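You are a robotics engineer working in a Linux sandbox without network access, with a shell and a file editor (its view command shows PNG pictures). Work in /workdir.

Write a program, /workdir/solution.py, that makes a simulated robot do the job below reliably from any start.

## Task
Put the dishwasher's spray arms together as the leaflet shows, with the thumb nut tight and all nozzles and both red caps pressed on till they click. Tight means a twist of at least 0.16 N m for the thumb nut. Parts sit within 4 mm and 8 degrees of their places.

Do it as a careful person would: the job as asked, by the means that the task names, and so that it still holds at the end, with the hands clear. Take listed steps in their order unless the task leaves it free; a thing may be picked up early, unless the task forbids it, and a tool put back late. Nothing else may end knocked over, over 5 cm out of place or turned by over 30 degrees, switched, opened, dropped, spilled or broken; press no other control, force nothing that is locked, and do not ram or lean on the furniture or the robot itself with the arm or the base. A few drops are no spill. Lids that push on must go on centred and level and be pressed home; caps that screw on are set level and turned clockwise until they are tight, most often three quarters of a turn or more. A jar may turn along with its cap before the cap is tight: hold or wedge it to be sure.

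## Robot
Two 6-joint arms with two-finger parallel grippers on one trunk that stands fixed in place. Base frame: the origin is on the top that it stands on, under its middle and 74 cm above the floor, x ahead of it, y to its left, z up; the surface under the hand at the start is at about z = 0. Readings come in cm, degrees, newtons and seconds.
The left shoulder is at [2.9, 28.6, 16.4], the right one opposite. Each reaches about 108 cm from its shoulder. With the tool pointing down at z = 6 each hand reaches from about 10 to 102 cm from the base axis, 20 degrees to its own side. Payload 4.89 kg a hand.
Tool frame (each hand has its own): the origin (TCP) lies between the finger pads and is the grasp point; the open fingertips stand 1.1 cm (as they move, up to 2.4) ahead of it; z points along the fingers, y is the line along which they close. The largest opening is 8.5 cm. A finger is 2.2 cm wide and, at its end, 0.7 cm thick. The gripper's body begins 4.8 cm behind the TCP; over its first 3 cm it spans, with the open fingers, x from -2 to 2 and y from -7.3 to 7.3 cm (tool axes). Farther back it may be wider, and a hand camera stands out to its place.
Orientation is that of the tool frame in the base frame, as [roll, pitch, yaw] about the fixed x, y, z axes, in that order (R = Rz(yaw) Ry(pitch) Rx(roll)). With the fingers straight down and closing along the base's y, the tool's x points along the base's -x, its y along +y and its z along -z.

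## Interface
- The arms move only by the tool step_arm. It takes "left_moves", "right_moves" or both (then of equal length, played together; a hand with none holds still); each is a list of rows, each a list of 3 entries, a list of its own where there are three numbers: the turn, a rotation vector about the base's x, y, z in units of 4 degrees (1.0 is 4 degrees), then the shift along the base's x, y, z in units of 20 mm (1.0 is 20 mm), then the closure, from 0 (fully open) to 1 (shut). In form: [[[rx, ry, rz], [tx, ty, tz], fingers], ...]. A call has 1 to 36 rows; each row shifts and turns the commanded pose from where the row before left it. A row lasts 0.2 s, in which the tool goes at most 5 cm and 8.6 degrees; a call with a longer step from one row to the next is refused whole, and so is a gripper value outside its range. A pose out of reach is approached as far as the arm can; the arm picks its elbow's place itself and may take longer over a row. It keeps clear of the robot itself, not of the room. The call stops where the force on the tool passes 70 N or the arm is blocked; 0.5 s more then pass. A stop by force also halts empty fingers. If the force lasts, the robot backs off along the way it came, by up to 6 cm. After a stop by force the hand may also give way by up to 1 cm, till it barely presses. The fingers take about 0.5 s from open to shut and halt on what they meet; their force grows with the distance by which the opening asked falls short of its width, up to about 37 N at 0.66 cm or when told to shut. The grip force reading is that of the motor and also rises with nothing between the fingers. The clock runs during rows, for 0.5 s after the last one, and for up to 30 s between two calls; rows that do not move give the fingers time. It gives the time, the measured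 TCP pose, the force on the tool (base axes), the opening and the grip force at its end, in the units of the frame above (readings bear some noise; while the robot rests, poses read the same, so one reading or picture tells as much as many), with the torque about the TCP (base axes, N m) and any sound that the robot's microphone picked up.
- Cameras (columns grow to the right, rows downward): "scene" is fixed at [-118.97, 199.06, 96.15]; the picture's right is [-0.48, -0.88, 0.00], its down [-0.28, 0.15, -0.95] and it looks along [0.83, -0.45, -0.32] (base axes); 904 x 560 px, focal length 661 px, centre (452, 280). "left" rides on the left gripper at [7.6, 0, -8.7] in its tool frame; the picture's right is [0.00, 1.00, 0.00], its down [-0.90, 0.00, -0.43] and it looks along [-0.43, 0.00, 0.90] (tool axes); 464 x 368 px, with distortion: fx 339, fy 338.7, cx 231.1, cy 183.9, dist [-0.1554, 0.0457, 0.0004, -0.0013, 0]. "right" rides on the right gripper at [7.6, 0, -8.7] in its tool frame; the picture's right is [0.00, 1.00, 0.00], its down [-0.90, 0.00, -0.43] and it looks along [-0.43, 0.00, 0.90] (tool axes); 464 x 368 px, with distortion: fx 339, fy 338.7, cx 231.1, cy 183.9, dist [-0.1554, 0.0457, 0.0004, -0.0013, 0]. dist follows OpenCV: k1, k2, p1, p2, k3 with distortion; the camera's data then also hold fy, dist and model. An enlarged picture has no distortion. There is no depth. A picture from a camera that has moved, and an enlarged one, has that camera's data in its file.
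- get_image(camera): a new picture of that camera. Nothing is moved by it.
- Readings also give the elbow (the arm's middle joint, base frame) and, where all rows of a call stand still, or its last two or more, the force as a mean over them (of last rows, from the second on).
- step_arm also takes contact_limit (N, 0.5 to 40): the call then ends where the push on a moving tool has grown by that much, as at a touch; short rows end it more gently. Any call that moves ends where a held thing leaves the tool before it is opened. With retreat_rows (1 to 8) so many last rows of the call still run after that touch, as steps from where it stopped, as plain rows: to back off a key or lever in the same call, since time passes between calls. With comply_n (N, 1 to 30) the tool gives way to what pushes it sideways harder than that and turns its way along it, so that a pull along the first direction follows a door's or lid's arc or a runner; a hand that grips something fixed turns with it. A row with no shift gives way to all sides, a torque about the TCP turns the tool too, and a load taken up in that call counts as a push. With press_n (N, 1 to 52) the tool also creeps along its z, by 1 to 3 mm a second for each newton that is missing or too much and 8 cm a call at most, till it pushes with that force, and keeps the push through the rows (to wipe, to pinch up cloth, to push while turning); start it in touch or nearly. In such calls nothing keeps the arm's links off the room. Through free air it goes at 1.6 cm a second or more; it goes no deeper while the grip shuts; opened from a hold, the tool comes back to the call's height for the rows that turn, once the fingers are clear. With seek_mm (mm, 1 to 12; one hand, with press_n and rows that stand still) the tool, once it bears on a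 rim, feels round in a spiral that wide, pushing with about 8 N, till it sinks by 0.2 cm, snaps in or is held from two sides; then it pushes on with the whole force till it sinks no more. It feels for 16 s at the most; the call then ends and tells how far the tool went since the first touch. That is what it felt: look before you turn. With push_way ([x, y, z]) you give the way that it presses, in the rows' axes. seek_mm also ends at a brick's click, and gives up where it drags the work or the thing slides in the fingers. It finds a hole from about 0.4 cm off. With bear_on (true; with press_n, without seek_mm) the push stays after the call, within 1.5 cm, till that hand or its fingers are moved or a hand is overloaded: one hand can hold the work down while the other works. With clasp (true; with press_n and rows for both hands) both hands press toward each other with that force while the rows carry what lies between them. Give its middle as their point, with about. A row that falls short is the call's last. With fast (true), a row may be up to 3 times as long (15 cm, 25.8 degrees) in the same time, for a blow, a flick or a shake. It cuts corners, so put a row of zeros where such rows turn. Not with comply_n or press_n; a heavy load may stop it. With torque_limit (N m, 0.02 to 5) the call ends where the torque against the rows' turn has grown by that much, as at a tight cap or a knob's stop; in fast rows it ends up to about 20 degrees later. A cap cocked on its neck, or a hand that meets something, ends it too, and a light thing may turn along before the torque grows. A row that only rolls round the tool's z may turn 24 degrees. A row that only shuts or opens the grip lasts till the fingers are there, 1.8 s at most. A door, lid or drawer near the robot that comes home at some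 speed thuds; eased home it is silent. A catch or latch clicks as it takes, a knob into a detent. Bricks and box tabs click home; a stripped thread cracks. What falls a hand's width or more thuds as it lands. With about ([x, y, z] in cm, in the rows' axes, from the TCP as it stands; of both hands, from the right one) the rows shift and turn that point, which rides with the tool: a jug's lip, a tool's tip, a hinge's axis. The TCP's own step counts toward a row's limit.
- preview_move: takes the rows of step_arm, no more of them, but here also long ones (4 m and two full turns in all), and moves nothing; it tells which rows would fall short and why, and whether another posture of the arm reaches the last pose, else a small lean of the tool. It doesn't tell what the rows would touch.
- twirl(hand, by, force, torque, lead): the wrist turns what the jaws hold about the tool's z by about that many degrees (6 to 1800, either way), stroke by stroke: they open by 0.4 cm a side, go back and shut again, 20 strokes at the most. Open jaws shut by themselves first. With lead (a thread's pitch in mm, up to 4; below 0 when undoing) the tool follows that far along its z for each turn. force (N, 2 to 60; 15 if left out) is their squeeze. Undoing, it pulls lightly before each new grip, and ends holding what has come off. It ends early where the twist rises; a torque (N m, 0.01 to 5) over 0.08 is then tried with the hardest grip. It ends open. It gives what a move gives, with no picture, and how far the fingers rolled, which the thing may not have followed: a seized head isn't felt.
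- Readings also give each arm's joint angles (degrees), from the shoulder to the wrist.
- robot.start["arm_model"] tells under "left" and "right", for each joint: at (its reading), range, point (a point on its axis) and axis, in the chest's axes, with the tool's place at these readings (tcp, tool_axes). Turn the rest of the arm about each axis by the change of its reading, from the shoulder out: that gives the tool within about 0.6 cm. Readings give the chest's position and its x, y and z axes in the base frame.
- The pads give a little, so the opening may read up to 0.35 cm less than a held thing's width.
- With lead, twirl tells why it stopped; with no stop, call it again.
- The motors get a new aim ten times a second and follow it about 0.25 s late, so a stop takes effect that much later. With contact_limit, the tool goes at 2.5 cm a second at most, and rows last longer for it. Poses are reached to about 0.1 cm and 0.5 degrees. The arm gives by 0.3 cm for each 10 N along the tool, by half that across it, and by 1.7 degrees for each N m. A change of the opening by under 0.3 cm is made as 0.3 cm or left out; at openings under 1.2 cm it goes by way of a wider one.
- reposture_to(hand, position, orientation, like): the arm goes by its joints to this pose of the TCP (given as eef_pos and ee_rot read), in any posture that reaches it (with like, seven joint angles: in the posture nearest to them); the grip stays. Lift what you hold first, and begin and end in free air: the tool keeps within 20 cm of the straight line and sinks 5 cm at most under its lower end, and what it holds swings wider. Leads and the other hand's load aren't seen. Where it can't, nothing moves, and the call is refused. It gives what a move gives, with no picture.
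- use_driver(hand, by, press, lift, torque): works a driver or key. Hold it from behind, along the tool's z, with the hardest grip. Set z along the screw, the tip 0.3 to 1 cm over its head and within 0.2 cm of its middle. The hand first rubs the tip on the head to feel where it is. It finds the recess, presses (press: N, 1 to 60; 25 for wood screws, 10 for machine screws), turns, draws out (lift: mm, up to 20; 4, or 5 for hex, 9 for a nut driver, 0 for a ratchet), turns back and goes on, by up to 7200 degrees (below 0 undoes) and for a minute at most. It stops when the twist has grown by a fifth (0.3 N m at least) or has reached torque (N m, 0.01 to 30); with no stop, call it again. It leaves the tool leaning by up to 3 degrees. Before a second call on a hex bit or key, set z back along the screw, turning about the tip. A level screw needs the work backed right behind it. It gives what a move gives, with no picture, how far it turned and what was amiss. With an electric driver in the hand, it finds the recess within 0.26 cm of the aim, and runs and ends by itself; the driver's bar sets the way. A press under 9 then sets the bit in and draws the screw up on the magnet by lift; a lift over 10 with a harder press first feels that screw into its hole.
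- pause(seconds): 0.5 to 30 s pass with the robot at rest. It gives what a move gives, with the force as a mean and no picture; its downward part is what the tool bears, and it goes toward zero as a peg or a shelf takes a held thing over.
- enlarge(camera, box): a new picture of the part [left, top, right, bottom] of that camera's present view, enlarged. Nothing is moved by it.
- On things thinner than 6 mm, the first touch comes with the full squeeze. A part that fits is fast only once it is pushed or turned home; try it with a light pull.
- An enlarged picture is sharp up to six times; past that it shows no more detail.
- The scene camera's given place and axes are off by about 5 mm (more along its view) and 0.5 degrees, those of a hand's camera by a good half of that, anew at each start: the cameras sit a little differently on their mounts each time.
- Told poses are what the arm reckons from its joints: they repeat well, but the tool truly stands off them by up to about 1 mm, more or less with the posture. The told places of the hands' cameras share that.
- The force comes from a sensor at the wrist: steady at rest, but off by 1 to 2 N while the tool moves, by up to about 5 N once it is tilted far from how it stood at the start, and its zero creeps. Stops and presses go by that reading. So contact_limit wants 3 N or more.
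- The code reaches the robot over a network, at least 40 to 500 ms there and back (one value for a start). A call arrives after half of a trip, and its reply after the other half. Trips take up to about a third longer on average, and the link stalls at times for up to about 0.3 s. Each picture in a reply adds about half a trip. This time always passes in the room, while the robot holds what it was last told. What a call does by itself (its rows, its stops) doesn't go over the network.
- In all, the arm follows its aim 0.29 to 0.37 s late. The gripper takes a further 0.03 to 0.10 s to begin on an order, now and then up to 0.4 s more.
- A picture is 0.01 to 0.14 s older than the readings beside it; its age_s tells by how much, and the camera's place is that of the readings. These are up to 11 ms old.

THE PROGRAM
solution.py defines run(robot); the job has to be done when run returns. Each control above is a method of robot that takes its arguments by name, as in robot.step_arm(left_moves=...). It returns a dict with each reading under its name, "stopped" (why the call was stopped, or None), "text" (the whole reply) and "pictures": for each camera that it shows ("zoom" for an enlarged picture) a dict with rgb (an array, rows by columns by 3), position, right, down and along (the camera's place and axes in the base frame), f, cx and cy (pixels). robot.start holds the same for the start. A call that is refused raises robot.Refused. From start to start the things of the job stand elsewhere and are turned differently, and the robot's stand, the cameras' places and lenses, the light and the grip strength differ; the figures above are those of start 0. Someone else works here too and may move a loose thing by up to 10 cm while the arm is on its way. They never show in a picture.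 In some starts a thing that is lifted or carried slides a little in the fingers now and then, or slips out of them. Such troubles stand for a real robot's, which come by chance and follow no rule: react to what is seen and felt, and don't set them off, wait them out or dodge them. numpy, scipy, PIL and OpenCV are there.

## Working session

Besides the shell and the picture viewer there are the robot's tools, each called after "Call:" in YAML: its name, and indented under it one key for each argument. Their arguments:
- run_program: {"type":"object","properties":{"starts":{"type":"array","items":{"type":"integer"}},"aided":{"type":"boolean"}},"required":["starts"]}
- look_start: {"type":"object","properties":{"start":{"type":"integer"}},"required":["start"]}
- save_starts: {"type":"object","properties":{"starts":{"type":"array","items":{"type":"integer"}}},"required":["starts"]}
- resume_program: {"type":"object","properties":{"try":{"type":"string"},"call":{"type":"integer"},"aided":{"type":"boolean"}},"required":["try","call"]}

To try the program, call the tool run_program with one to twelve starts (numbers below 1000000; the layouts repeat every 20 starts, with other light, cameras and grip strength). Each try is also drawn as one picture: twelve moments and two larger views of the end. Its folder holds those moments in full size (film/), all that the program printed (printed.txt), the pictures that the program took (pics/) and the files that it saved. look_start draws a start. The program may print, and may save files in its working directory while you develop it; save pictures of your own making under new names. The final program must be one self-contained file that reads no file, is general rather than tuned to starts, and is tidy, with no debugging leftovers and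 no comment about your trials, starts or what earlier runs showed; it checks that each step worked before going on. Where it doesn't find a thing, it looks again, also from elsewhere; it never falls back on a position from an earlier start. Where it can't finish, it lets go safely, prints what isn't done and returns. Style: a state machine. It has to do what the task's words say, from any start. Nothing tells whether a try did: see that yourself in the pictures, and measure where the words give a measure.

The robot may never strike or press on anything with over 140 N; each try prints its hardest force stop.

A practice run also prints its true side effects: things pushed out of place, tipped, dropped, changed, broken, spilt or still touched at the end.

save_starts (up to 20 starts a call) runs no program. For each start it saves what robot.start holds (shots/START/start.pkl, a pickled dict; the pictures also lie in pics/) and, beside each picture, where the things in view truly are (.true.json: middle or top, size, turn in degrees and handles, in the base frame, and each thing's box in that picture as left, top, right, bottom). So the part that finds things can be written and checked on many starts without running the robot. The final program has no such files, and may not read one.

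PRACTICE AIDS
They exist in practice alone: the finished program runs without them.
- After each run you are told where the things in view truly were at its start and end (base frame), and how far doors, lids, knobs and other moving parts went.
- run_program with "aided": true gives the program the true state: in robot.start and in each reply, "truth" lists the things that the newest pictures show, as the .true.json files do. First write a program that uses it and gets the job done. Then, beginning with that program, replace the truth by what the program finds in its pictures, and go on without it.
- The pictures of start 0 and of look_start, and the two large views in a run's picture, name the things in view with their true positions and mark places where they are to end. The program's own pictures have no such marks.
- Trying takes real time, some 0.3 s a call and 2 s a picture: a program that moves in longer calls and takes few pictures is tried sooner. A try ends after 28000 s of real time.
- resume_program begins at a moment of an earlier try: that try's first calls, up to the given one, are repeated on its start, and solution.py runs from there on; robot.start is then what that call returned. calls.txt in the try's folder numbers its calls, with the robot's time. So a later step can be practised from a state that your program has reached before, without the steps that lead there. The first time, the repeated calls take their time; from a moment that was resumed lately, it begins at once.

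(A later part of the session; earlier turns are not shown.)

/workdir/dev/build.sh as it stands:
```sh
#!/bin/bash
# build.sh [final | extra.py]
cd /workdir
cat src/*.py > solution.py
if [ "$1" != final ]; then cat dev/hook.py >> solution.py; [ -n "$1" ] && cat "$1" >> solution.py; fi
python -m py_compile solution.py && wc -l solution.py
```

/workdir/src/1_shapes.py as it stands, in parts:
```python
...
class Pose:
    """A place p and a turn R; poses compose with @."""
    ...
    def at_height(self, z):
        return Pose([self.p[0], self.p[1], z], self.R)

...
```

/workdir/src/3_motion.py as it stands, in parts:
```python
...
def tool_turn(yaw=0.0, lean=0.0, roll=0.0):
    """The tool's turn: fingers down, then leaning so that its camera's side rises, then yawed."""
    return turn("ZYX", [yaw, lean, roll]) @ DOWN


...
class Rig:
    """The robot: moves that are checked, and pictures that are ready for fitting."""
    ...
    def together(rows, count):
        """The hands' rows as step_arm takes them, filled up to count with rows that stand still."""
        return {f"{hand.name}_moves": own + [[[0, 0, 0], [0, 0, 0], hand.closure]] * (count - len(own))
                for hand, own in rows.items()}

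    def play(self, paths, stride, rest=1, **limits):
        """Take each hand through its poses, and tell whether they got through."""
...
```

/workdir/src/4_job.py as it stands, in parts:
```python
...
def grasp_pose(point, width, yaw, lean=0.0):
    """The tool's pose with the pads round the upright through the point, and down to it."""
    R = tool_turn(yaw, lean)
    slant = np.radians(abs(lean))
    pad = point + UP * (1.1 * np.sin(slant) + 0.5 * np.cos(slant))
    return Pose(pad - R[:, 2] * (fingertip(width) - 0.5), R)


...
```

Call:
run_program:
  starts: [140,141,142,143,144,145,146,147,160,161]
  aided: true

```text
start 140: the program ran to its end; ended at 354 s after 185 calls; force stops 0; side effects: none; picture: runs/020_start140/film.png
truly, at the start (base frame, cm): spindle foot middle [27.0, 2.9, 4.6], turned -150.0 degrees; filter screen middle [44.1, 40.4, 1.1], turned -89.0 degrees; bearing ring middle [33.1, 42.6, 0.9], turned -89.0 degrees; wash arm middle [37.4, 28.2, 1.7], turned 1.0 degrees; rinse arm middle [37.5, -26.5, 1.7], turned -90.0 degrees; thumb nut middle [47.5, -38.0, 1.2], turned 0.0 degrees; rinse nozzle middle [39.4, -34.0, 1.3], turned 0.0 degrees; rinse nozzle middle [39.4, -41.5, 1.3], turned 0.0 degrees; flushing cap middle [26.1, 43.0, 1.1], turned 1.0 degrees; flushing cap middle [26.2, 36.0, 1.1], turned 1.0 degrees; right wash arm tray middle [37.5, -34.5, 0.7], turned -90.0 degrees; wash arm leaflet middle [64.5, 0.0, 13.3], turned -90.0 degrees; left wash arm tray middle [37.2, 35.7, 0.7], turned -89.0 degrees
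truly, at the end (base frame, cm): spindle foot middle [27.0, 2.9, 4.6], turned -150.0 degrees; filter screen middle [44.1, 40.4, 1.1], turned -89.0 degrees; bearing ring middle [33.1, 42.6, 0.9], turned -89.0 degrees; wash arm middle [37.4, 28.2, 1.7], turned 1.0 degrees; rinse arm middle [37.5, -26.5, 1.7], turned -90.0 degrees; thumb nut middle [32.6, -41.2, 1.2], turned 73.0 degrees; rinse nozzle middle [27.0, -34.0, 1.3], turned 0.0 degrees; rinse nozzle middle [26.5, -41.5, 1.3], turned 0.0 degrees; rinse nozzle middle [33.2, -34.0, 1.3], turned 0.0 degrees; rinse nozzle middle [28.4, -41.4, 1.3], turned -51.0 degrees; rinse nozzle middle [39.4, -34.0, 1.3], turned 0.0 degrees; rinse nozzle middle [48.4, -29.7, 1.1], turned 63.0 degrees; flushing cap middle [26.1, 43.0, 1.1], turned 1.0 degrees; right wash arm tray middle [37.5, -34.5, 0.7], turned -90.0 degrees; red staff t-shirt middle [18.8, -63.7, 4.4], its own corners (two of the hem, then the upper outer ends) [[17.9, -54.3, 0.5], [20.7, -64.7, 0.2], [5.8, -55.6, 1.2], [24.7, -56.7, 0.1]], the middle of its top edge [15.5, -74.8, 0.5], 12% lying open; left wash arm tray middle [37.2, 35.7, 0.7], turned -89.0 degrees
FAILED thumb nut
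FAILED red cap
FAILED nozzle
The spray arms are together.

start 141: the program ran to its end; ended at 524 s after 661 calls; force stops 0; side effects: none; picture: runs/020_start141/film.png
truly, at the start (base frame, cm): spindle foot middle [35.6, -15.9, 4.6], turned -175.0 degrees; filter screen middle [38.9, 30.8, 1.1], turned -93.0 degrees; bearing ring middle [28.1, 33.8, 0.9], turned -93.0 degrees; wash arm middle [31.4, 19.2, 1.7], turned -3.0 degrees; rinse arm middle [32.5, -36.5, 1.7], turned -90.0 degrees; flushing cap middle [21.1, 34.7, 1.1], turned -3.0 degrees; wash arm leaflet middle [59.5, -10.0, 13.3], turned -90.0 degrees; red staff t-shirt middle [13.8, -73.7, 4.4], its own corners (two of the hem, then the upper outer ends) [[12.9, -64.3, 0.5], [15.7, -74.7, 0.2], [0.8, -65.6, 1.2], [19.7, -66.7, 0.1]], the middle of its top edge [10.5, -84.8, 0.5], 12% lying open; left wash arm tray middle [31.7, 26.7, 0.7], turned -93.0 degrees
truly, at the end (base frame, cm): spindle foot middle [35.6, -15.9, 4.6], turned -175.0 degrees; filter screen middle [38.9, 30.8, 1.1], turned -93.0 degrees; bearing ring middle [28.1, 33.8, 0.9], turned -93.0 degrees; wash arm middle [31.4, 19.2, 1.7], turned -3.0 degrees; rinse arm middle [32.5, -36.5, 1.7], turned -90.0 degrees; thumb nut middle [18.5, -41.5, 1.2], turned -103.0 degrees; rinse nozzle middle [20.0, -44.6, 1.3], turned 34.0 degrees; rinse nozzle middle [22.0, -51.5, 1.3], turned 0.0 degrees; rinse nozzle middle [28.1, -51.5, 1.3], turned 0.0 degrees; rinse nozzle middle [34.4, -44.0, 1.3], turned 0.0 degrees; rinse nozzle middle [29.7, -51.2, 1.1], turned -80.0 degrees; flushing cap middle [21.1, 34.7, 1.1], turned -3.0 degrees; flushing cap middle [21.5, 23.2, 1.1], turned -28.0 degrees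; left wash arm tray middle [31.7, 26.7, 0.7], turned -93.0 degrees; right wash arm tray middle [32.5, -44.5, 0.7], turned -90.0 degrees; red staff t-shirt middle [13.8, -73.7, 4.4], its own corners (two of the hem, then the upper outer ends) [[12.9, -64.3, 0.5], [15.7, -74.7, 0.2], [0.8, -65.6, 1.2], [19.7, -66.7, 0.1]], the middle of its top edge [10.5, -84.8, 0.5], 12% lying open
FAILED thumb nut
FAILED red cap
FAILED nozzle
The spray arms are together.

start 142: the program ran to its end; ended at 287 s after 148 calls; force stops 1, the hardest at 70 N; side effects: none; picture: runs/020_start142/film.png
truly, at the start (base frame, cm): spindle foot middle [27.5, -15.4, 4.6], turned 162.0 degrees; filter screen middle [44.3, 35.4, 1.1], turned -91.0 degrees; bearing ring middle [33.4, 38.1, 0.9], turned -91.0 degrees; wash arm middle [37.0, 23.5, 1.7], turned -1.0 degrees; rinse arm middle [37.5, -31.5, 1.7], turned -90.0 degrees; thumb nut middle [47.5, -43.0, 1.2], turned 0.0 degrees; rinse nozzle middle [27.0, -46.5, 1.3], turned 0.0 degrees; rinse nozzle middle [33.2, -46.5, 1.3], turned 0.0 degrees; rinse nozzle middle [39.4, -39.0, 1.3], turned 0.0 degrees; rinse nozzle middle [39.4, -46.5, 1.3], turned 0.0 degrees; flushing cap middle [26.4, 38.8, 1.1], turned -1.0 degrees; red staff t-shirt middle [18.8, -68.7, 4.4], its own corners (two of the hem, then the upper outer ends) [[17.9, -59.3, 0.5], [20.7, -69.7, 0.2], [5.8, -60.6, 1.2], [24.7, -61.7, 0.1]], the middle of its top edge [15.5, -79.8, 0.5], 12% lying open; wash arm leaflet middle [64.5, -5.0, 13.3], turned -90.0 degrees; left wash arm tray middle [37.2, 31.0, 0.7], turned -91.0 degrees
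truly, at the end (base frame, cm): spindle foot middle [27.5, -15.4, 4.6], turned 162.0 degrees; filter screen middle [44.3, 35.4, 1.1], turned -91.0 degrees; bearing ring middle [33.4, 38.1, 0.9], turned -91.0 degrees; wash arm middle [37.0, 23.5, 1.7], turned -1.0 degrees; rinse arm middle [37.6, -31.2, 1.7], turned -85.0 degrees; thumb nut middle [44.9, -32.9, 1.2], turned 175.0 degrees; rinse nozzle middle [27.1, -38.9, 1.3], turned 0.0 degrees; rinse nozzle middle [27.1, -46.4, 1.3], turned 0.0 degrees; rinse nozzle middle [33.3, -38.9, 1.3], turned 0.0 degrees; rinse nozzle middle [33.3, -46.4, 1.3], turned 0.0 degrees; rinse nozzle middle [39.5, -38.9, 1.3], turned 0.0 degrees; rinse nozzle middle [39.5, -46.4, 1.3], turned 0.0 degrees; flushing cap middle [26.4, 38.8, 1.1], turned -1.0 degrees; flushing cap middle [27.4, 23.8, 2.9], turned 83.0 degrees; right wash arm tray middle [37.6, -39.3, 0.7], turned -90.0 degrees; left wash arm tray middle [37.2, 31.0, 0.7], turned -91.0 degrees
FAILED thumb nut
recovered red cap 1
recovered red cap 2
recovered red cap 3
recovered red cap 4
recovered red cap 5
recovered red cap 6
recovered red cap 7
FAILED red cap
Not done: red cap

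start 143: the program ran to its end; ended at 384 s after 300 calls; force stops 0; side effects: none; picture: runs/020_start143/film.png
truly, at the start (base frame, cm): spindle foot middle [21.5, -3.4, 4.6], turned -20.0 degrees; filter screen middle [40.7, 32.4, 1.1], turned -92.0 degrees; bearing ring middle [29.8, 35.3, 0.9], turned -92.0 degrees; wash arm middle [33.3, 20.7, 1.7], turned -2.0 degrees; rinse arm middle [32.5, -36.5, 1.7], turned -90.0 degrees; thumb nut middle [42.5, -48.0, 1.2], turned 0.0 degrees; flushing cap middle [22.9, 36.1, 1.1], turned -2.0 degrees; flushing cap middle [22.6, 29.1, 1.1], turned -2.0 degrees; wash arm leaflet middle [57.9, -8.6, 13.3], turned -92.0 degrees; red staff t-shirt middle [13.8, -73.7, 4.4], its own corners (two of the hem, then the upper outer ends) [[12.9, -64.3, 0.5], [15.7, -74.7, 0.2], [0.8, -65.6, 1.2], [19.7, -66.7, 0.1]], the middle of its top edge [10.5, -84.8, 0.5], 12% lying open
truly, at the end (base frame, cm): spindle foot middle [21.5, -3.4, 4.6], turned -20.0 degrees; filter screen middle [40.7, 32.4, 1.1], turned -92.0 degrees; bearing ring middle [29.8, 35.3, 0.9], turned -92.0 degrees; wash arm middle [33.3, 20.7, 1.7], turned -2.0 degrees; rinse arm middle [32.5, -36.5, 1.7], turned -90.0 degrees; thumb nut middle [34.5, -51.5, 3.6], turned 71.0 degrees; rinse nozzle middle [21.9, -51.5, 1.3], turned 0.0 degrees; rinse nozzle middle [27.9, -43.7, 1.3], turned 2.0 degrees; rinse nozzle middle [21.9, -51.5, 2.9], turned -127.0 degrees; rinse nozzle middle [34.4, -44.0, 1.3], turned 0.0 degrees; rinse nozzle middle [34.4, -51.5, 1.3], turned 0.0 degrees; flushing cap middle [22.9, 36.1, 1.1], turned -2.0 degrees; flushing cap middle [15.9, 27.8, 1.0], turned -84.0 degrees; right wash arm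 tray middle [32.5, -44.5, 0.7], turned -90.0 degrees; left wash arm tray middle [33.6, 28.2, 0.7], turned -92.0 degrees; red staff t-shirt middle [13.8, -73.7, 4.4], its own corners (two of the hem, then the upper outer ends) [[12.9, -64.3, 0.5], [15.7, -74.7, 0.2], [0.8, -65.6, 1.2], [19.7, -66.7, 0.1]], the middle of its top edge [10.5, -84.8, 0.5], 12% lying open
truly, parts that move: calculator plus key slides from 0 (shut) to 4 (open) mm: -0 at the start, -0 to -0 on the way, -0 at the end; calculator minus key slides from 0 (shut) to 4 (open) mm: -0 at the start, -0 to -0 on the way, -0 at the end
FAILED thumb nut
FAILED red cap
FAILED nozzle
The spray arms are together.

start 144: the program ran to its end; ended at 643 s after 408 calls; force stops 0; side effects: none; picture: runs/020_start144/film.png
truly, at the start (base frame, cm): filter screen middle [40.3, 40.3, 1.1], turned -93.0 degrees; wash arm middle [32.7, 28.7, 1.7], turned -3.0 degrees; rinse arm middle [32.5, -26.5, 1.7], turned -90.0 degrees; thumb nut middle [42.5, -38.0, 1.2], turned 0.0 degrees; wash arm leaflet middle [59.5, 0.0, 13.3], turned -90.0 degrees; left wash arm tray middle [33.1, 36.1, 0.7], turned -93.0 degrees; right wash arm tray middle [32.5, -34.5, 0.7], turned -90.0 degrees
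truly, at the end (base frame, cm): spindle foot middle [25.2, 8.2, 4.6], turned 120.0 degrees; filter screen middle [40.3, 40.3, 1.1], turned -93.0 degrees; bearing ring middle [29.4, 43.3, 0.9], turned -93.0 degrees; wash arm middle [32.7, 28.6, 1.7], turned -3.0 degrees; rinse arm middle [32.5, -26.5, 1.7], turned -90.0 degrees; rinse nozzle middle [22.0, -34.0, 1.3], turned 0.0 degrees; rinse nozzle middle [22.0, -41.5, 1.3], turned 0.0 degrees; rinse nozzle middle [26.9, -33.8, 1.3], turned -4.0 degrees; rinse nozzle middle [28.4, -34.1, 1.3], turned -51.0 degrees; rinse nozzle middle [34.4, -41.5, 1.3], turned -69.0 degrees; rinse nozzle middle [38.3, -35.9, 1.3], turned -107.0 degrees; flushing cap middle [22.4, 44.2, 1.1], turned -3.0 degrees; flushing cap middle [18.5, 31.0, 1.4], turned -138.0 degrees; left wash arm tray middle [33.1, 36.1, 0.7], turned -93.0 degrees; right wash arm tray middle [32.5, -34.5, 0.7], turned -90.0 degrees; red staff t-shirt middle [13.8, -63.7, 4.4], its own corners (two of the hem, then the upper outer ends) [[12.9, -54.3, 0.5], [15.7, -64.7, 0.2], [0.8, -55.6, 1.2], [19.7, -56.7, 0.1]], the middle of its top edge [10.5, -74.8, 0.5], 12% lying open
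recovered thumb nut 1
FAILED red cap
recovered nozzle 1
recovered thumb nut 1
recovered nozzle 2
FAILED thumb nut
recovered nozzle 1
The spray arms are together.

start 145: the program ran to its end; ended at 696 s after 454 calls; force stops 0; side effects: none; picture: runs/020_start145/film.png
truly, at the start (base frame, cm): spindle foot middle [28.1, -4.8, 4.6], turned 101.0 degrees; filter screen middle [47.9, 39.2, 1.1], turned -78.0 degrees; bearing ring middle [36.6, 39.4, 0.9], turned -78.0 degrees; wash arm middle [43.5, 26.0, 1.7], turned 12.0 degrees; rinse arm middle [37.5, -31.5, 1.7], turned -90.0 degrees; thumb nut middle [47.5, -43.0, 1.2], turned 0.0 degrees; rinse nozzle middle [27.0, -39.0, 1.3], turned 0.0 degrees; rinse nozzle middle [33.2, -39.0, 1.3], turned 0.0 degrees; rinse nozzle middle [33.2, -46.5, 1.3], turned 0.0 degrees; rinse nozzle middle [39.4, -39.0, 1.3], turned 0.0 degrees; rinse nozzle middle [39.4, -46.5, 1.3], turned 0.0 degrees; flushing cap middle [29.7, 38.5, 1.1], turned 12.0 degrees; flushing cap middle [31.1, 31.6, 1.1], turned 12.0 degrees; wash arm leaflet middle [64.5, -5.0, 13.3], turned -90.0 degrees; right wash arm tray middle [37.5, -39.5, 0.7], turned -90.0 degrees; left wash arm tray middle [42.0, 33.3, 0.7], turned -78.0 degrees
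truly, at the end (base frame, cm): spindle foot middle [31.1, 0.3, 4.6], turned 98.0 degrees; filter screen middle [47.9, 39.1, 1.1], turned -78.0 degrees; bearing ring middle [36.6, 39.3, 0.9], turned -78.0 degrees; wash arm middle [43.5, 25.7, 2.1], turned 12.0 degrees; rinse arm middle [34.9, -32.4, 2.0], turned -3.0 degrees; thumb nut middle [47.5, -43.0, 1.2], turned 0.0 degrees; rinse nozzle middle [27.0, -39.0, 1.3], turned 0.0 degrees; rinse nozzle middle [27.0, -46.5, 1.3], turned 0.0 degrees; rinse nozzle middle [33.2, -39.0, 1.3], turned 0.0 degrees; rinse nozzle middle [33.2, -46.5, 1.3], turned 0.0 degrees; rinse nozzle middle [39.4, -39.0, 1.3], turned 0.0 degrees; rinse nozzle middle [39.4, -46.5, 1.3], turned 0.0 degrees; flushing cap middle [29.7, 38.4, 1.1], turned 12.0 degrees; flushing cap middle [31.1, 31.5, 1.1], turned 12.0 degrees; right wash arm tray middle [37.5, -39.5, 0.7], turned -90.0 degrees; red staff t-shirt middle [18.8, -68.7, 4.4], its own corners (two of the hem, then the upper outer ends) [[17.9, -59.3, 0.5], [20.7, -69.7, 0.2], [5.8, -60.6, 1.2], [24.7, -61.7, 0.1]], the middle of its top edge [15.5, -79.8, 0.5], 12% lying open
recovered wash arm 1
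recovered rinse arm 2
recovered wash arm 1
recovered rinse arm 1
FAILED wash arm
recovered rinse arm 1
FAILED rinse arm
The spray arms are together.

start 146: the program ran to its end; ended at 217 s after 254 calls; force stops 0; side effects: none; picture: runs/020_start146/film.png
truly, at the start (base frame, cm): spindle foot middle [29.9, 0.7, 4.6], turned 5.0 degrees; filter screen middle [46.4, 40.4, 1.1], turned -93.0 degrees; wash arm middle [38.7, 28.8, 1.7], turned -3.0 degrees; rinse arm middle [37.5, -26.5, 1.7], turned -90.0 degrees; thumb nut middle [47.5, -38.0, 1.2], turned 0.0 degrees; rinse nozzle middle [39.4, -34.0, 1.3], turned 0.0 degrees; rinse nozzle middle [39.4, -41.5, 1.3], turned 0.0 degrees; wash arm leaflet middle [64.5, 0.0, 13.3], turned -90.0 degrees; left wash arm tray middle [39.1, 36.2, 0.7], turned -93.0 degrees; right wash arm tray middle [37.5, -34.5, 0.7], turned -90.0 degrees
truly, at the end (base frame, cm): spindle foot middle [29.9, 0.7, 4.6], turned 5.0 degrees; filter screen middle [46.4, 40.4, 1.1], turned -93.0 degrees; bearing ring middle [35.5, 43.4, 0.9], turned -93.0 degrees; wash arm middle [38.7, 28.7, 1.7], turned -3.0 degrees; rinse arm middle [37.5, -26.5, 1.7], turned -90.0 degrees; thumb nut middle [36.9, -40.7, 1.2], turned 97.0 degrees; rinse nozzle middle [27.0, -34.0, 1.3], turned 0.0 degrees; rinse nozzle middle [38.7, -30.0, 1.1], turned 25.0 degrees; rinse nozzle middle [33.2, -34.0, 1.3], turned 0.0 degrees; rinse nozzle middle [29.5, -39.9, 1.1], turned -154.0 degrees; rinse nozzle middle [39.3, -34.3, 1.3], turned -2.0 degrees; rinse nozzle middle [39.6, -41.6, 1.3], turned 0.0 degrees; flushing cap middle [28.6, 44.3, 1.1], turned -3.0 degrees; flushing cap middle [24.0, 30.9, 1.1], turned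 -10.0 degrees; left wash arm tray middle [39.1, 36.2, 0.7], turned -93.0 degrees; right wash arm tray middle [37.5, -34.5, 0.7], turned -90.0 degrees
FAILED thumb nut
FAILED red cap
recovered nozzle 1
FAILED nozzle
The spray arms are together.

start 147: the program ran to its end; ended at 393 s after 161 calls; force stops 0; side effects: none; picture: runs/020_start147/film.png
truly, at the start (base frame, cm): spindle foot middle [36.7, 2.0, 4.6], turned 40.0 degrees; filter screen middle [47.1, 36.4, 1.1], turned -92.0 degrees; wash arm middle [39.6, 24.7, 1.7], turned -2.0 degrees; rinse arm middle [37.5, -31.5, 1.7], turned -90.0 degrees; thumb nut middle [47.5, -43.0, 1.2], turned 0.0 degrees; rinse nozzle middle [39.4, -39.0, 1.3], turned 0.0 degrees; rinse nozzle middle [39.4, -46.5, 1.3], turned 0.0 degrees; wash arm leaflet middle [64.5, -5.0, 13.3], turned -90.0 degrees; left wash arm tray middle [39.9, 32.2, 0.7], turned -92.0 degrees; right wash arm tray middle [37.5, -39.5, 0.7], turned -90.0 degrees
truly, at the end (base frame, cm): spindle foot middle [36.7, 2.0, 4.6], turned 40.0 degrees; filter screen middle [47.1, 37.8, 1.1], turned -92.0 degrees; bearing ring middle [36.2, 40.6, 0.9], turned -92.0 degrees; wash arm middle [41.4, 22.5, 1.7], turned -2.0 degrees; rinse arm middle [37.2, -42.7, 1.7], turned -77.0 degrees; thumb nut middle [47.5, -43.3, 1.2], turned 2.0 degrees; rinse nozzle middle [22.7, -47.2, 1.3], turned -30.0 degrees; rinse nozzle middle [27.0, -46.7, 1.3], turned 0.0 degrees; rinse nozzle middle [34.9, -46.7, 1.3], turned -13.0 degrees; rinse nozzle middle [32.8, -47.4, 1.3], turned -3.0 degrees; rinse nozzle middle [41.4, -46.8, 1.3], turned -108.0 degrees; rinse nozzle middle [38.9, -48.1, 1.3], turned -19.0 degrees; flushing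 cap middle [29.2, 41.5, 1.1], turned -2.0 degrees; flushing cap middle [28.9, 34.4, 1.1], turned -2.0 degrees; left wash arm tray middle [39.9, 33.6, 0.7], turned -92.0 degrees; right wash arm tray middle [37.5, -39.5, 0.7], turned -90.0 degrees
FAILED wash arm
recovered rinse arm 1
FAILED rinse arm
The spray arms are together.

start 160: the program ran to its end; ended at 152 s after 73 calls; force stops 0; side effects: none; picture: runs/020_start160/film.png
truly, at the start (base frame, cm): filter screen middle [44.1, 40.4, 1.1], turned -89.0 degrees; bearing ring middle [33.1, 42.6, 0.9], turned -89.0 degrees; wash arm middle [37.4, 28.2, 1.7], turned 1.0 degrees; rinse arm middle [37.5, -26.5, 1.7], turned -90.0 degrees; thumb nut middle [47.5, -38.0, 1.2], turned 0.0 degrees; flushing cap middle [26.1, 43.0, 1.1], turned 1.0 degrees; flushing cap middle [26.2, 36.0, 1.1], turned 1.0 degrees; wash arm leaflet middle [64.5, 0.0, 13.3], turned -90.0 degrees; left wash arm tray middle [37.2, 35.7, 0.7], turned -89.0 degrees; right wash arm tray middle [37.5, -34.5, 0.7], turned -90.0 degrees
truly, at the end (base frame, cm): spindle foot middle [27.0, 2.9, 4.6], turned -150.0 degrees; filter screen middle [44.1, 40.4, 1.1], turned -89.0 degrees; bearing ring middle [33.1, 42.6, 0.9], turned -89.0 degrees; wash arm middle [37.4, 28.2, 1.7], turned 1.0 degrees; rinse arm middle [37.5, -26.5, 1.7], turned -90.0 degrees; thumb nut middle [47.5, -38.0, 1.2], turned 14.0 degrees; rinse nozzle middle [27.0, -34.0, 1.3], turned 0.0 degrees; rinse nozzle middle [27.0, -41.5, 1.3], turned 0.0 degrees; rinse nozzle middle [33.2, -34.0, 1.3], turned 0.0 degrees; rinse nozzle middle [33.2, -41.5, 1.3], turned 0.0 degrees; rinse nozzle middle [39.4, -34.0, 1.3], turned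 0.0 degrees; rinse nozzle middle [39.4, -41.5, 1.3], turned 0.0 degrees; flushing cap middle [26.1, 43.0, 1.1], turned 1.0 degrees; flushing cap middle [34.3, 32.1, 1.1], turned 2.0 degrees; left wash arm tray middle [37.2, 35.7, 0.7], turned -89.0 degrees; right wash arm tray middle [37.5, -34.5, 0.7], turned -90.0 degrees
recovered thumb nut 1
recovered red cap 1
recovered red cap 2
recovered red cap 3
recovered red cap 4
recovered red cap 5
recovered red cap 6
recovered red cap 7
FAILED red cap
Not done: red cap

start 161: the program ran to its end; ended at 209 s after 122 calls; force stops 0; side effects: none; picture: runs/020_start161/film.png
truly, at the start (base frame, cm): spindle foot middle [35.6, -15.9, 4.6], turned -175.0 degrees; filter screen middle [38.9, 30.8, 1.1], turned -93.0 degrees; bearing ring middle [28.1, 33.8, 0.9], turned -93.0 degrees; wash arm middle [31.4, 19.2, 1.7], turned -3.0 degrees; rinse arm middle [32.5, -36.5, 1.7], turned -90.0 degrees; thumb nut middle [42.5, -48.0, 1.2], turned 0.0 degrees; flushing cap middle [21.1, 34.7, 1.1], turned -3.0 degrees; flushing cap middle [20.8, 27.7, 1.1], turned -3.0 degrees; wash arm leaflet middle [59.5, -10.0, 13.3], turned -90.0 degrees; red staff t-shirt middle [13.8, -73.7, 4.4], its own corners (two of the hem, then the upper outer ends) [[12.9, -64.3, 0.5], [15.7, -74.7, 0.2], [0.8, -65.6, 1.2], [19.7, -66.7, 0.1]], the middle of its top edge [10.5, -84.8, 0.5], 12% lying open
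truly, at the end (base frame, cm): spindle foot middle [35.6, -15.9, 4.6], turned -175.0 degrees; filter screen middle [38.9, 30.8, 1.1], turned -93.0 degrees; bearing ring middle [28.1, 33.8, 0.9], turned -93.0 degrees; wash arm middle [31.4, 19.2, 1.7], turned -3.0 degrees; rinse arm middle [32.5, -36.5, 1.7], turned -90.0 degrees; thumb nut middle [27.4, -44.2, 1.2], turned -96.0 degrees; rinse nozzle middle [22.0, -51.5, 1.3], turned 0.0 degrees; rinse nozzle middle [24.9, -46.6, 1.3], turned 11.0 degrees; rinse nozzle middle [28.2, -51.5, 1.3], turned 0.0 degrees; rinse nozzle middle [34.4, -44.0, 1.3], turned 0.0 degrees; rinse nozzle middle [34.4, -51.5, 1.3], turned 0.0 degrees; flushing cap middle [21.1, 34.7, 1.1], turned -3.0 degrees; flushing cap middle [1.7, 25.2, 1.0], turned -65.0 degrees; right wash arm tray middle [32.5, -44.5, 0.7], turned -90.0 degrees; left wash arm tray middle [31.7, 26.7, 0.7], turned -93.0 degrees; wash arm leaflet middle [59.5, -10.0, 13.3], turned -90.0 degrees
FAILED thumb nut
FAILED red cap
Not done: red cap
```

```bash
cd /workdir && cat > dev/ev.sh <<'E'
#!/bin/bash
# ev.sh run  : setbacks and recognitions, repeated lines folded
grep -h '^!!\|recognise\|DROP\|REFUSED' $1/log.txt | sed 's/^ *//; s/recognise/rec/; s/yaw [-0-9.]* //; s/  */ /g' | cut -c1-110 | uniq -c | sed 's/^ *1 //; s/^ *//'
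E
chmod +x dev/ev.sh; for s in 140 141 146 160; do echo "--- $s"; dev/ev.sh runs/020_start$s | head -${N:-24}; done
```

```text
--- 140
!! NEXT thumb nut
DROP thumb nut
!! thumb nut it slipped out of the fingers
rec [32, 34] thumb nut [ 42.84 -37.9 1.31] tilt 179.1 m 0.67 err [-0.06 -0. 0.11] tilt 180
!! thumb nut it slipped out of the fingers
rec [48, 50] thumb nut [ 43.15 -37.26 1.25] tilt 178.9 m 0.57 err [-0.05 0.04 0.05] tilt 180
!! thumb nut it had to be laid down and taken afresh
rec [72, 74] thumb nut [ 72.1 -40.43 4.62] tilt 96.5 m 0.32 err [39.5 0.77 3.42] tilt 0
!! thumb nut it is nowhere to be seen
!! FAILED thumb nut
!! FAILED
!! NEXT red cap
DROP red cap
!! red cap it slipped out of the fingers
rec [103, 105] red cap [13.54 29.65 8.22] tilt 90.0 m 0.15 err [0.44 0.25 7.22] tilt 90
rec [109, 111] red cap [13.21 29.87 8.41] tilt 86.3 m 0.17 err [0.11 0.47 7.41] tilt 90
rec [115, 117] red cap [15.69 28.05 2.34] tilt 0.0 m 0.16 err [ 2.59 -1.35 1.34] tilt 90
rec [121, 123] red cap [12.97 27.92 6.03] tilt 83.2 m 0.32 err [-0.13 -1.48 5.03] tilt 90
rec [129, 131] red cap [13.38 30.87 1.84] tilt 86.8 m 0.43 err [0.28 1.47 0.84] tilt 90
rec [137, 139] red cap [ 11.02 -66.46 6.51] tilt 89.4 m 0.31 err [ -2.08 -95.86 5.51] tilt 90
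rec [141, 143] red cap [ 11.96 -61.83 6.27] tilt 82.5 m 0.30 err [ -1.14 -91.23 5.27] tilt 90
rec [147, 149] red cap [ 27.96 -67.48 2.57] tilt 91.4 m 0.26 err [ 14.86 -96.88 1.57] tilt 90
rec [153, 155] red cap [ 26.81 -63.58 5. ] tilt 90.0 m 0.19 err [ 13.71 -92.98 4. ] tilt 90
rec [157, 159] red cap [ 11.55 -70.5 3.64] tilt 86.5 m 0.31 err [ -1.55 -99.9 2.64] tilt 90
--- 141
!! NEXT thumb nut
DROP thumb nut
!! thumb nut it slipped out of the fingers
rec [32, 34] thumb nut [ 18.63 -41.49 1.22] tilt 0.0 m 0.77 err [0.13 0.01 0.02] tilt 0
7 !! thumb nut it lies out of reach
!! FAILED thumb nut
!! FAILED
!! NEXT red cap
DROP red cap
!! red cap it slipped out of the fingers
rec [567, 569] red cap [21.5 23.25 1.18] tilt 179.0 m 0.70 err [-0. 0.05 0.08] tilt 180
7 !! red cap it lies out of reach
!! FAILED red cap
!! FAILED
!! NEXT nozzle
DROP nozzle
!! nozzle it slipped out of the fingers
rec [639, 641] nozzle [ 40.76 -51.96 1.3 ] tilt 91.1 m 0.60 err [ 0.06 -0.06 0.2 ] tilt 90
!! nozzle it had to be laid down and taken afresh
rec [659, 661] nozzle [ 20.12 -44.67 1.49] tilt 0.0 m 0.92 err [ 0.12 -0.07 0.19] tilt 0
6 !! nozzle it lies out of reach
!! FAILED nozzle
!! FAILED
!! The spray arms are together.
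--- 146
!! NEXT thumb nut
DROP thumb nut
!! thumb nut it slipped out of the fingers
rec [32, 34] thumb nut [ 40.58 -32.36 1.23] tilt 179.5 m 0.69 err [0.08 0.04 0.03] tilt 180
!! thumb nut it had to be laid down and taken afresh
rec [52, 54] thumb nut [ 36.92 -40.64 1.31] tilt 179.4 m 0.78 err [0.02 0.06 0.11] tilt 180
6 !! thumb nut it lies out of reach
!! FAILED thumb nut
!! FAILED
!! NEXT red cap
DROP red cap
!! red cap it slipped out of the fingers
rec [140, 142] red cap [23.98 30.96 1.24] tilt 179.5 m 0.66 err [-0.02 0.06 0.14] tilt 180
7 !! red cap it lies out of reach
!! FAILED red cap
!! FAILED
!! NEXT nozzle
DROP nozzle
!! nozzle it slipped out of the fingers
rec [226, 228] nozzle [ 27.06 -41.44 1.35] tilt 0.0 m 0.89 err [0.06 0.06 0.05] tilt 0
!! RECOVERED nozzle 1
!! recovered nozzle 1
!! NEXT nozzle
DROP nozzle
--- 160
!! NEXT thumb nut
DROP thumb nut
!! thumb nut it slipped out of the fingers
rec [32, 34] thumb nut [ 45.29 -38.2 1.27] tilt 0.0 m 0.82 err [-0.01 0. 0.07] tilt 0
!! RECOVERED thumb nut 1
!! recovered thumb nut 1
!! NEXT red cap
!! red cap it is not where it was
rec [53, 55] red cap [34.22 32.17 1.16] tilt 0.0 m 0.81 err [ 0.02 -0.03 0.06] tilt 0
!! RECOVERED red cap 1
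!! recovered red cap 1
!! red cap a move fell short
!! RECOVERED red cap 2
!! recovered red cap 2
!! red cap a move fell short
!! RECOVERED red cap 3
!! recovered red cap 3
!! red cap a move fell short
!! RECOVERED red cap 4
!! recovered red cap 4
!! red cap a move fell short
!! RECOVERED red cap 5
!! recovered red cap 5
!! red cap a move fell short
```

```bash
cd /workdir && grep -A12 "recognise \[53, 55\]" runs/020_start160/log.txt | cut -c1-260; echo; grep -A8 "recognise \[32, 34\]" runs/020_start141/log.txt | cut -c1-260;  echo; grep -A42 "recognise \[48, 50\]" runs/020_start140/log.txt | cut -c1-230
```

```text
    recognise [53, 55] red cap [34.22 32.17  1.16] yaw -0.0 tilt 0.0 m 0.81 err [ 0.02 -0.03  0.06] tilt 0
== PICK red cap left call 55 t 108.2 cpu 17
  #57 116.5  l [34.18 32.2   7.03] [89.9 -0.1 -0.1] F[-0.3  0.1  0.9] g3.64  
    fit [58] red cap [34.21 32.2   0.43] yaw -0.0 tilt 0.0 moved [-0.01 -0.01 -0.01] m 0.75 err [0.01 0.   0.05] tilt 0
  #59 118.3  l [34.18 32.2   6.22] [89.9 -0.1 -0.1] F[-0.4 -0.1  0.4] g3.64  
  #60 120.9  l [34.21 32.2   2.99] [89.9 -0.1 -0.1] F[-0.9 -0.2  0. ] g3.64 {'contact_limit': 8} 
  #61 122.4  l [34.21 32.2   3.02] [89.9 -0.1 -0.1] F[-0.6 -0.3  0.4] g2.08  
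  #62 124.7  l [34.2  32.19 13.94] [89.9 -0.1 -0.1] F[-0.1 -0.7  0.1] g2.08  
!! RECOVERED red cap 1
!! recovered red cap 1
  #63 128.7  l [26.3  35.94 11.15] [-0.  -0.4 -0.1] F[ 0.  -0.6  1.2] g2.08  ["left hand out of reach, approached as far as the arm can: row 15 (row 15: the arm would meet the robot's body;"]
!! red cap a move fell short
!! RECOVERED red cap 2

    recognise [32, 34] thumb nut [ 18.63 -41.49   1.22] yaw 47.5 tilt 0.0 m 0.77 err [0.13 0.01 0.02] tilt 0
== PICK thumb nut right call 34 t 76.9 cpu 14
  #35 preview right hand would fall short: row 4, 5 (row 4: the arm would meet the robot's body; short by 13.3 cm and 0.0 degrees; no clear posture reaches the last
  #36 preview right hand would fall short: row 4, 5 (row 4: the arm would meet the robot's body; short by 5.3 cm and 0.0 degrees; no clear posture reaches the last 
  #37 preview right hand would fall short: row 3, 4 (row 3: the arm would meet the robot's body; short by 4.0 cm and 0.0 degrees; no clear posture reaches the last 
  #38 preview right hand would fall short: row 2, 3, 4, 5, 6 (row 2: the arm would meet the robot's body; short by 1.0 cm and 25.0 degrees; no clear posture reaches
  #39 preview right hand would fall short: row 4, 5, 6 (row 4: the arm would meet the robot's body; short by 0.5 cm and 14.0 degrees; no clear posture reaches the l
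  #40 preview right hand would fall short: row 5, 6 (row 5: the arm would meet the robot's body; short by 6.7 cm and 0.0 degrees; no clear posture reaches the last 
  #41 preview right hand would fall short: row 1, 2, 3, 4 (row 1: the arm would meet the robot's body; short by 1.8 cm and 29.0 degrees; no clear posture reaches th

    recognise [48, 50] thumb nut [ 43.15 -37.26   1.25] yaw -0.0 tilt 178.9 m 0.57 err [-0.05  0.04  0.05] tilt 180
== PICK thumb nut right call 50 t 93.0 cpu 20
  #51 preview right hand would fall short: row 4 (row 4: the arm would meet the robot's body; short by 6.1 cm and 0.0 degrees; no clear posture reaches the last pos
  #53 101.6  r [ 42.38 -36.81   7.3 ] [-30.3 -30.1   0.1] F[-0.8 -0.9  1. ] g4.47  
    fit [54] thumb nut [ 43.08 -37.21   1.96] yaw -0.0 tilt 178.9 moved [ 0.04 -0.03 -0.04] m 0.73 err [-0.14  0.09  0.01] tilt 180
  #55 103.2  r [ 42.31 -36.77   6.53] [-30.3 -30.1   0.1] F[-0.9 -0.6  1.3] g4.47  
  #56 105.8  r [ 42.28 -36.76   3.28] [-29.8 -30.1   0.1] F[-0.6 -1.5  1.3] g4.47 {'contact_limit': 8} 
  #57 107.4  r [ 42.27 -36.75   3.28] [-29.8 -30.1   0.2] F[-0.9 -1.   1.5] g2.91  
  #58 109.6  r [ 42.31 -36.75  14.  ] [-29.8 -30.1   0.1] F[-0.4 -1.4  0.5] g2.91  
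== LAY_DOWN thumb nut right call 58 t 109.6 cpu 20
  #60 113.8  r [ 41.31 -42.19   6.79] [-19.5  59.8   0.3] F[-0.1  1.5 -0.3] g2.91  
  #61 116.1  r [ 41.29 -42.17   4.63] [-19.5  59.8   0.3] F[0.1 1.7 1. ] g2.91 {'contact_limit': 4} ['stopped in row 8 (right hand): the force on the tool changed by as much as was asked; the commanded pose now l']
  #62 117.3  r [ 41.33 -42.19   4.77] [-19.5  59.8   0.3] F[-0.3  1.1 -0.7] g2.91  
  #63 118.6  r [ 41.34 -42.19   4.76] [-19.4  60.3   0.4] F[-0.4  1.3  0.2] g3.99  
  #64 120.5  r [ 44.55 -43.32   6.82] [-19.4  60.3   0.4] F[-0.4  1.4  0. ] g3.99  
!! thumb nut it had to be laid down and taken afresh
== FIND_PART thumb nut right call 64 t 120.5 cpu 20
  #65 123.9  r [ 42.55 -41.59  32.79] [-0.2 25.6  0.1] F[ 0.3  0.2 -0.9] g8.52  
    strays 66 thumb nut [] TRUE [([32.6, -41.2, 1.2], 0)]
  #67 125.6  r [ 39.12 -37.11  32.82] [-0.2 25.6  0.1] F[ 0.4  0.3 -0.3] g8.52  
    strays 68 thumb nut [] TRUE [([32.6, -41.2, 1.2], 0)]
  #69 127.9  r [ 55.17 -44.12  32.84] [-0.2 25.7  0.2] F[ 0.2  0.1 -0.9] g8.52  
    strays 70 thumb nut [([73.1, -38.1, 1.2], np.float64(0.26))] TRUE [([32.6, -41.2, 1.2], 0)]
  #71 131.0  r [ 70.09 -41.37  25.74] [44.8  8.   0.1] F[-0.3 -0.1  0.2] g8.52  
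  #73 134.8  r [ 69.97 -35.04  25.76] [-45.2   8.1  -0. ] F[ 0.2 -0.2  0.4] g8.52  
    recognise [72, 74] thumb nut [ 72.1  -40.43   4.62] yaw 89.8 tilt 96.5 m 0.32 err [39.5   0.77  3.42] tilt 0
  #75 142.7  r [ 33.12 -58.11  32.83] [-0.1 25.5  0.2] F[ 0.5  0.6 -0.9] g8.52  
    strays 76 thumb nut [] TRUE [([32.6, -41.2, 1.2], 0)]
  #77 146.2  r [ 23.17 -18.05  32.8 ] [-0.1 25.5 -0. ] F[ 0.2  0.  -0.6] g8.52  
    strays 78 thumb nut [] TRUE [([32.6, -41.2, 1.2], 0)]
  #79 148.8  r [38.21 -2.01 32.74] [-0.1 25.5  0.1] F[ 0.2 -0.3 -0.1] g8.52  
    strays 80 thumb nut [] TRUE []
  #81 153.0  r [ 35.02 -41.94  23.99] [-0.1  0.1  0.1] F[ 0.2 -0.5  0.6] g8.52  
  #82 156.0  l [23.21 18.05 32.96] [ 0.1 25.6  0.2] F[-1.  -0.8  0.1] g8.52  
    strays 83 thumb nut [] TRUE []
  #84 158.7  l [39.28 37.06 32.98] [ 0.1 25.6 -0. ] F[-1.3 -1.4 -0.4] g8.52  
    strays 85 thumb nut [] TRUE []
  #86 160.9  l [55.28 38.   32.96] [ 0.1 25.6  0.1] F[-1.8 -1.3 -0.2] g8.52  
    strays 87 thumb nut [] TRUE []
  #88 163.8  l [31.28 53.95 32.95] [ 0.1 25.5  0. ] F[-1.9 -1.8  0.1] g8.52  
    strays 89 thumb nut [] TRUE []
!! thumb nut it is nowhere to be seen
!! FAILED thumb nut
```

```bash
cd /workdir && cat > /tmp/x.py <<'E'
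def run(robot):
    rig = Rig(robot); out = {}
    rig.play({h: [Pose([45, 42 * h.side, 24], tool_turn(0, 0))] for h in rig.hands}, 4.0)
    hand = rig.hands[1]; hand.closure = 0.55; rig.play({hand: [hand.aim]}, 1)
    which = int(robot.start['right_eef_pos'][0] * 100) 
    for x in (12, 17, 22, 27, 32):
        for y in (-12, -20, -28, -36, -44, -52):
            for lean in (-30, 0, 22):
                for yaw in range(-150, 181, 30):
                    g = grasp_pose(np.array([x, y, 0.6]), 1.5, yaw, lean)
                    path = [Pose([45, -42, 24], g.R), g.at_height(14), g]
                    rows = {hand: hand.rows(path, 15.0, 45.0)}
                    t = robot.preview_move(**rig.together(rows, len(rows[hand])))['text']
                    out[x, y, lean, yaw] = (len(rows[hand]), t)
    pickle.dump(out, open('map.pkl', 'wb'))
E
dev/build.sh /tmp/x.py; for s in 142 143 144 145 147 161; do echo "--- $s"; dev/ev.sh runs/020_start$s | grep -v "slipped\|^!! recovered\|^DROP\|^!! FAILED$" | awk '!/^rec/ || $0 ~ / m 0.[3-9]/' | head -26 | cut -c1-100; done
```

```text
1752 solution.py
--- 142
!! NEXT thumb nut
rec [32, 34] thumb nut [ 43.67 -35.96 1.36] tilt 179.5 m 0.73 err [-0.03 0.04 0.16] tilt 180
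!! thumb nut the fingers did not close on it
rec [45, 47] thumb nut [ 44.59 -34.47 1.42] tilt 179.0 m 0.75 err [-0.01 -0.07 0.22] tilt 180
!! thumb nut the fingers did not close on it
rec [58, 60] thumb nut [ 44.74 -33.47 1.42] tilt 179.1 m 0.72 err [-0.06 -0.07 0.22] tilt 180
!! thumb nut the fingers did not close on it
rec [71, 73] thumb nut [ 44.88 -32.86 1.4 ] tilt 179.2 m 0.67 err [-0.02 -0.06 0.2 ] tilt 180
!! thumb nut the fingers met something
rec [82, 84] thumb nut [ 44.86 -32.87 1.44] tilt 179.3 m 0.68 err [-0.04 0.03 0.24] tilt 180
!! thumb nut the fingers met something
rec [93, 95] thumb nut [ 44.89 -32.88 1.38] tilt 179.2 m 0.68 err [-0.01 0.02 0.18] tilt 180
!! thumb nut the fingers met something
rec [105, 107] thumb nut [ 44.86 -32.89 1.44] tilt 179.4 m 0.69 err [-0.04 0.01 0.24] tilt 180
!! thumb nut the fingers met something
!! FAILED thumb nut
!! NEXT red cap
rec [128, 130] red cap [27.37 23.87 3.01] tilt 0.0 m 0.54 err [-0.03 0.07 0.11] tilt 0
!! RECOVERED red cap 1
!! red cap a move fell short
!! RECOVERED red cap 2
!! red cap a move fell short
!! RECOVERED red cap 3
!! red cap a move fell short
!! RECOVERED red cap 4
!! red cap a move fell short
--- 143
!! NEXT thumb nut
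rec [32, 34] thumb nut [ 38.23 -40.96 1.18] tilt 176.6 m 0.48 err [-0.07 0.04 -0.02] tilt 180
rec [38, 40] thumb nut [ 38.22 -40.98 1.22] tilt 177.3 m 0.53 err [-0.08 0.02 0.02] tilt 180
!! thumb nut it had to be laid down and taken afresh
rec [72, 74] thumb nut [ 69.88 -41.95 1.57] tilt 79.8 m 0.36 err [35.38 9.55 -2.03] tilt 90
!! thumb nut it is nowhere to be seen
!! FAILED thumb nut
!! NEXT red cap
rec [101, 103] red cap [15.92 27.72 1.09] tilt 90.3 m 0.73 err [ 0.02 -0.08 0.09] tilt 90
7 !! red cap it lies out of reach
!! FAILED red cap
!! NEXT nozzle
rec [244, 246] nozzle [ 45.84 -54.12 1.32] tilt 90.3 m 0.64 err [-0.06 0.08 0.22] tilt 90
!! nozzle it had to be laid down and taken afresh
rec [273, 275] nozzle [ 55.73 -20.75 0.8 ] tilt 97.6 m 0.31 err [21.33 23.25 -0.5 ] tilt 0
!! nozzle it is nowhere to be seen
!! FAILED nozzle
!! The spray arms are together.
--- 144
!! NEXT thumb nut
!! thumb nut it is not where it was
rec [26, 28] thumb nut [ 38.04 -32.62 1.29] tilt 0.0 m 0.83 err [0.04 0.08 0.09] tilt 0
!! RECOVERED thumb nut 1
!! NEXT red cap
rec [54, 56] red cap [18.53 31.06 1.66] tilt 89.6 m 0.74 err [0.03 0.06 0.26] tilt 90
!! red cap a move fell short
rec [63, 65] red cap [18.57 31.08 1.59] tilt 89.7 m 0.72 err [0.07 0.08 0.19] tilt 90
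!! red cap a move fell short
rec [72, 74] red cap [18.55 31.06 1.67] tilt 89.7 m 0.71 err [0.05 0.06 0.27] tilt 90
!! red cap a move fell short
rec [81, 83] red cap [18.57 31.09 1.6 ] tilt 89.7 m 0.71 err [0.07 0.09 0.2 ] tilt 90
!! red cap a move fell short
rec [90, 92] red cap [18.54 31.05 1.62] tilt 89.8 m 0.69 err [0.04 0.05 0.22] tilt 90
!! red cap a move fell short
rec [99, 101] red cap [18.55 31.07 1.6 ] tilt 89.7 m 0.71 err [0.05 0.07 0.2 ] tilt 90
!! red cap a move fell short
rec [108, 110] red cap [18.54 31.07 1.71] tilt 89.6 m 0.74 err [0.04 0.07 0.31] tilt 90
!! red cap a move fell short
!! FAILED red cap
!! NEXT nozzle
rec [127, 129] nozzle [ 39.84 -38.65 1.33] tilt 0.0 m 0.63 err [0.14 0.05 0.03] tilt 0
!! RECOVERED nozzle 1
!! NEXT thumb nut
rec [152, 154] thumb nut [ 38.58 -38.24 1.25] tilt 0.0 m 0.56 err [-0.02 0.06 0.05] tilt 0
!! RECOVERED thumb nut 1
--- 145
!! NEXT wash arm
rec [33, 35] wash arm [40.77 14.72 1.21] tilt 0.0 m 0.62 err [ 0.07 -0.08 -0.09] tilt 0
!! RECOVERED wash arm 1
!! NEXT rinse arm
rec [59, 61] rinse arm [ 35.96 -14.85 2.68] tilt 86.7 m 0.39 err [-0.14 0.25 1.08] tilt 90
!! rinse arm it had to be laid down and taken afresh
rec [80, 82] rinse arm [ 38.7 -30.49 1.69] tilt 0.0 m 0.52 err [-0. 0.01 -0.01] tilt 0
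!! RECOVERED rinse arm 2
!! NEXT wash arm
rec [106, 108] wash arm [42.11 16.49 2.23] tilt 7.0 m 0.67 err [ 0.01 -0.01 -0.17] tilt 6
!! RECOVERED wash arm 1
!! NEXT rinse arm
rec [131, 133] rinse arm [ 37.5 -31.32 1.65] tilt 0.0 m 0.54 err [-0. -0.02 -0.05] tilt 0
!! RECOVERED rinse arm 1
!! NEXT wash arm
rec [163, 165] wash arm [42.49 22.08 1.8 ] tilt 171.1 m 0.46 err [-0.11 0.28 -0.3 ] tilt 134
!! wash arm it had to be laid down and taken afresh
rec [198, 200] wash arm [40.66 22.88 6.49] tilt 94.8 m 0.36 err [-2.84 -2.82 4.39] tilt 136
rec [204, 206] wash arm [42.61 20.87 7.03] tilt 95.9 m 0.41 err [-0.89 -4.83 4.93] tilt 136
rec [215, 217] wash arm [44.09 20.93 6.05] tilt 97.7 m 0.38 err [ 0.59 -4.77 3.95] tilt 136
!! wash arm it is nowhere to be seen
!! FAILED wash arm
!! NEXT rinse arm
rec [245, 247] rinse arm [ 39.8 -30.46 2.08] tilt 14.5 m 0.61 err [ 0. -0.06 -0.02] tilt 16
!! RECOVERED rinse arm 1
!! NEXT rinse arm
--- 147
!! NEXT wash arm
rec [33, 35] wash arm [41.45 21.22 1.62] tilt 0.0 m 0.65 err [ 0.15 0.02 -0.08] tilt 0
!! wash arm the fingers did not close on it
rec [46, 48] wash arm [41.42 21.32 1.63] tilt 0.0 m 0.61 err [ 0.12 -0.08 -0.07] tilt 0
!! wash arm the fingers did not close on it
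rec [59, 61] wash arm [41.44 21.44 1.61] tilt 0.0 m 0.65 err [ 0.14 -0.06 -0.09] tilt 0
!! wash arm the fingers did not close on it
rec [72, 74] wash arm [41.45 21.68 1.62] tilt 0.0 m 0.63 err [ 0.05 -0.02 -0.08] tilt 0
!! wash arm the fingers did not close on it
rec [85, 87] wash arm [41.47 21.9 1.59] tilt 0.0 m 0.66 err [ 0.07 0. -0.11] tilt 0
!! wash arm the fingers did not close on it
rec [98, 100] wash arm [41.46 22.07 1.58] tilt 0.0 m 0.65 err [ 0.16 -0.03 -0.12] tilt 0
!! wash arm the fingers did not close on it
rec [111, 113] wash arm [41.45 22.31 1.6 ] tilt 0.0 m 0.62 err [ 0.05 0.01 -0.1 ] tilt 0
!! wash arm the fingers did not close on it
!! FAILED wash arm
!! NEXT rinse arm
rec [134, 136] rinse arm [ 40.12 -13.88 1.02] tilt 0.0 m 0.54 err [ 0.12 -0.08 -0.28] tilt 0
!! RECOVERED rinse arm 1
!! NEXT rinse arm
rec [159, 161] rinse arm [ 37.34 -42.78 1.36] tilt 0.0 m 0.50 err [ 0.14 -0.08 -0.34] tilt 0
7 !! rinse arm it lies out of reach
!! FAILED rinse arm
!! The spray arms are together.
--- 161
!! NEXT thumb nut
rec [36, 38] thumb nut [ 69.66 -41.53 3.07] tilt 100.2 m 0.35 err [42.26 2.67 1.87] tilt 180
!! thumb nut it is nowhere to be seen
!! FAILED thumb nut
!! NEXT red cap
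rec [74, 76] red cap [ 1.67 25.25 1.12] tilt 88.4 m 0.73 err [-0.03 0.05 0.12] tilt 88
7 !! red cap there is no room to lay it down
!! FAILED red cap
!! Not done: red cap
```

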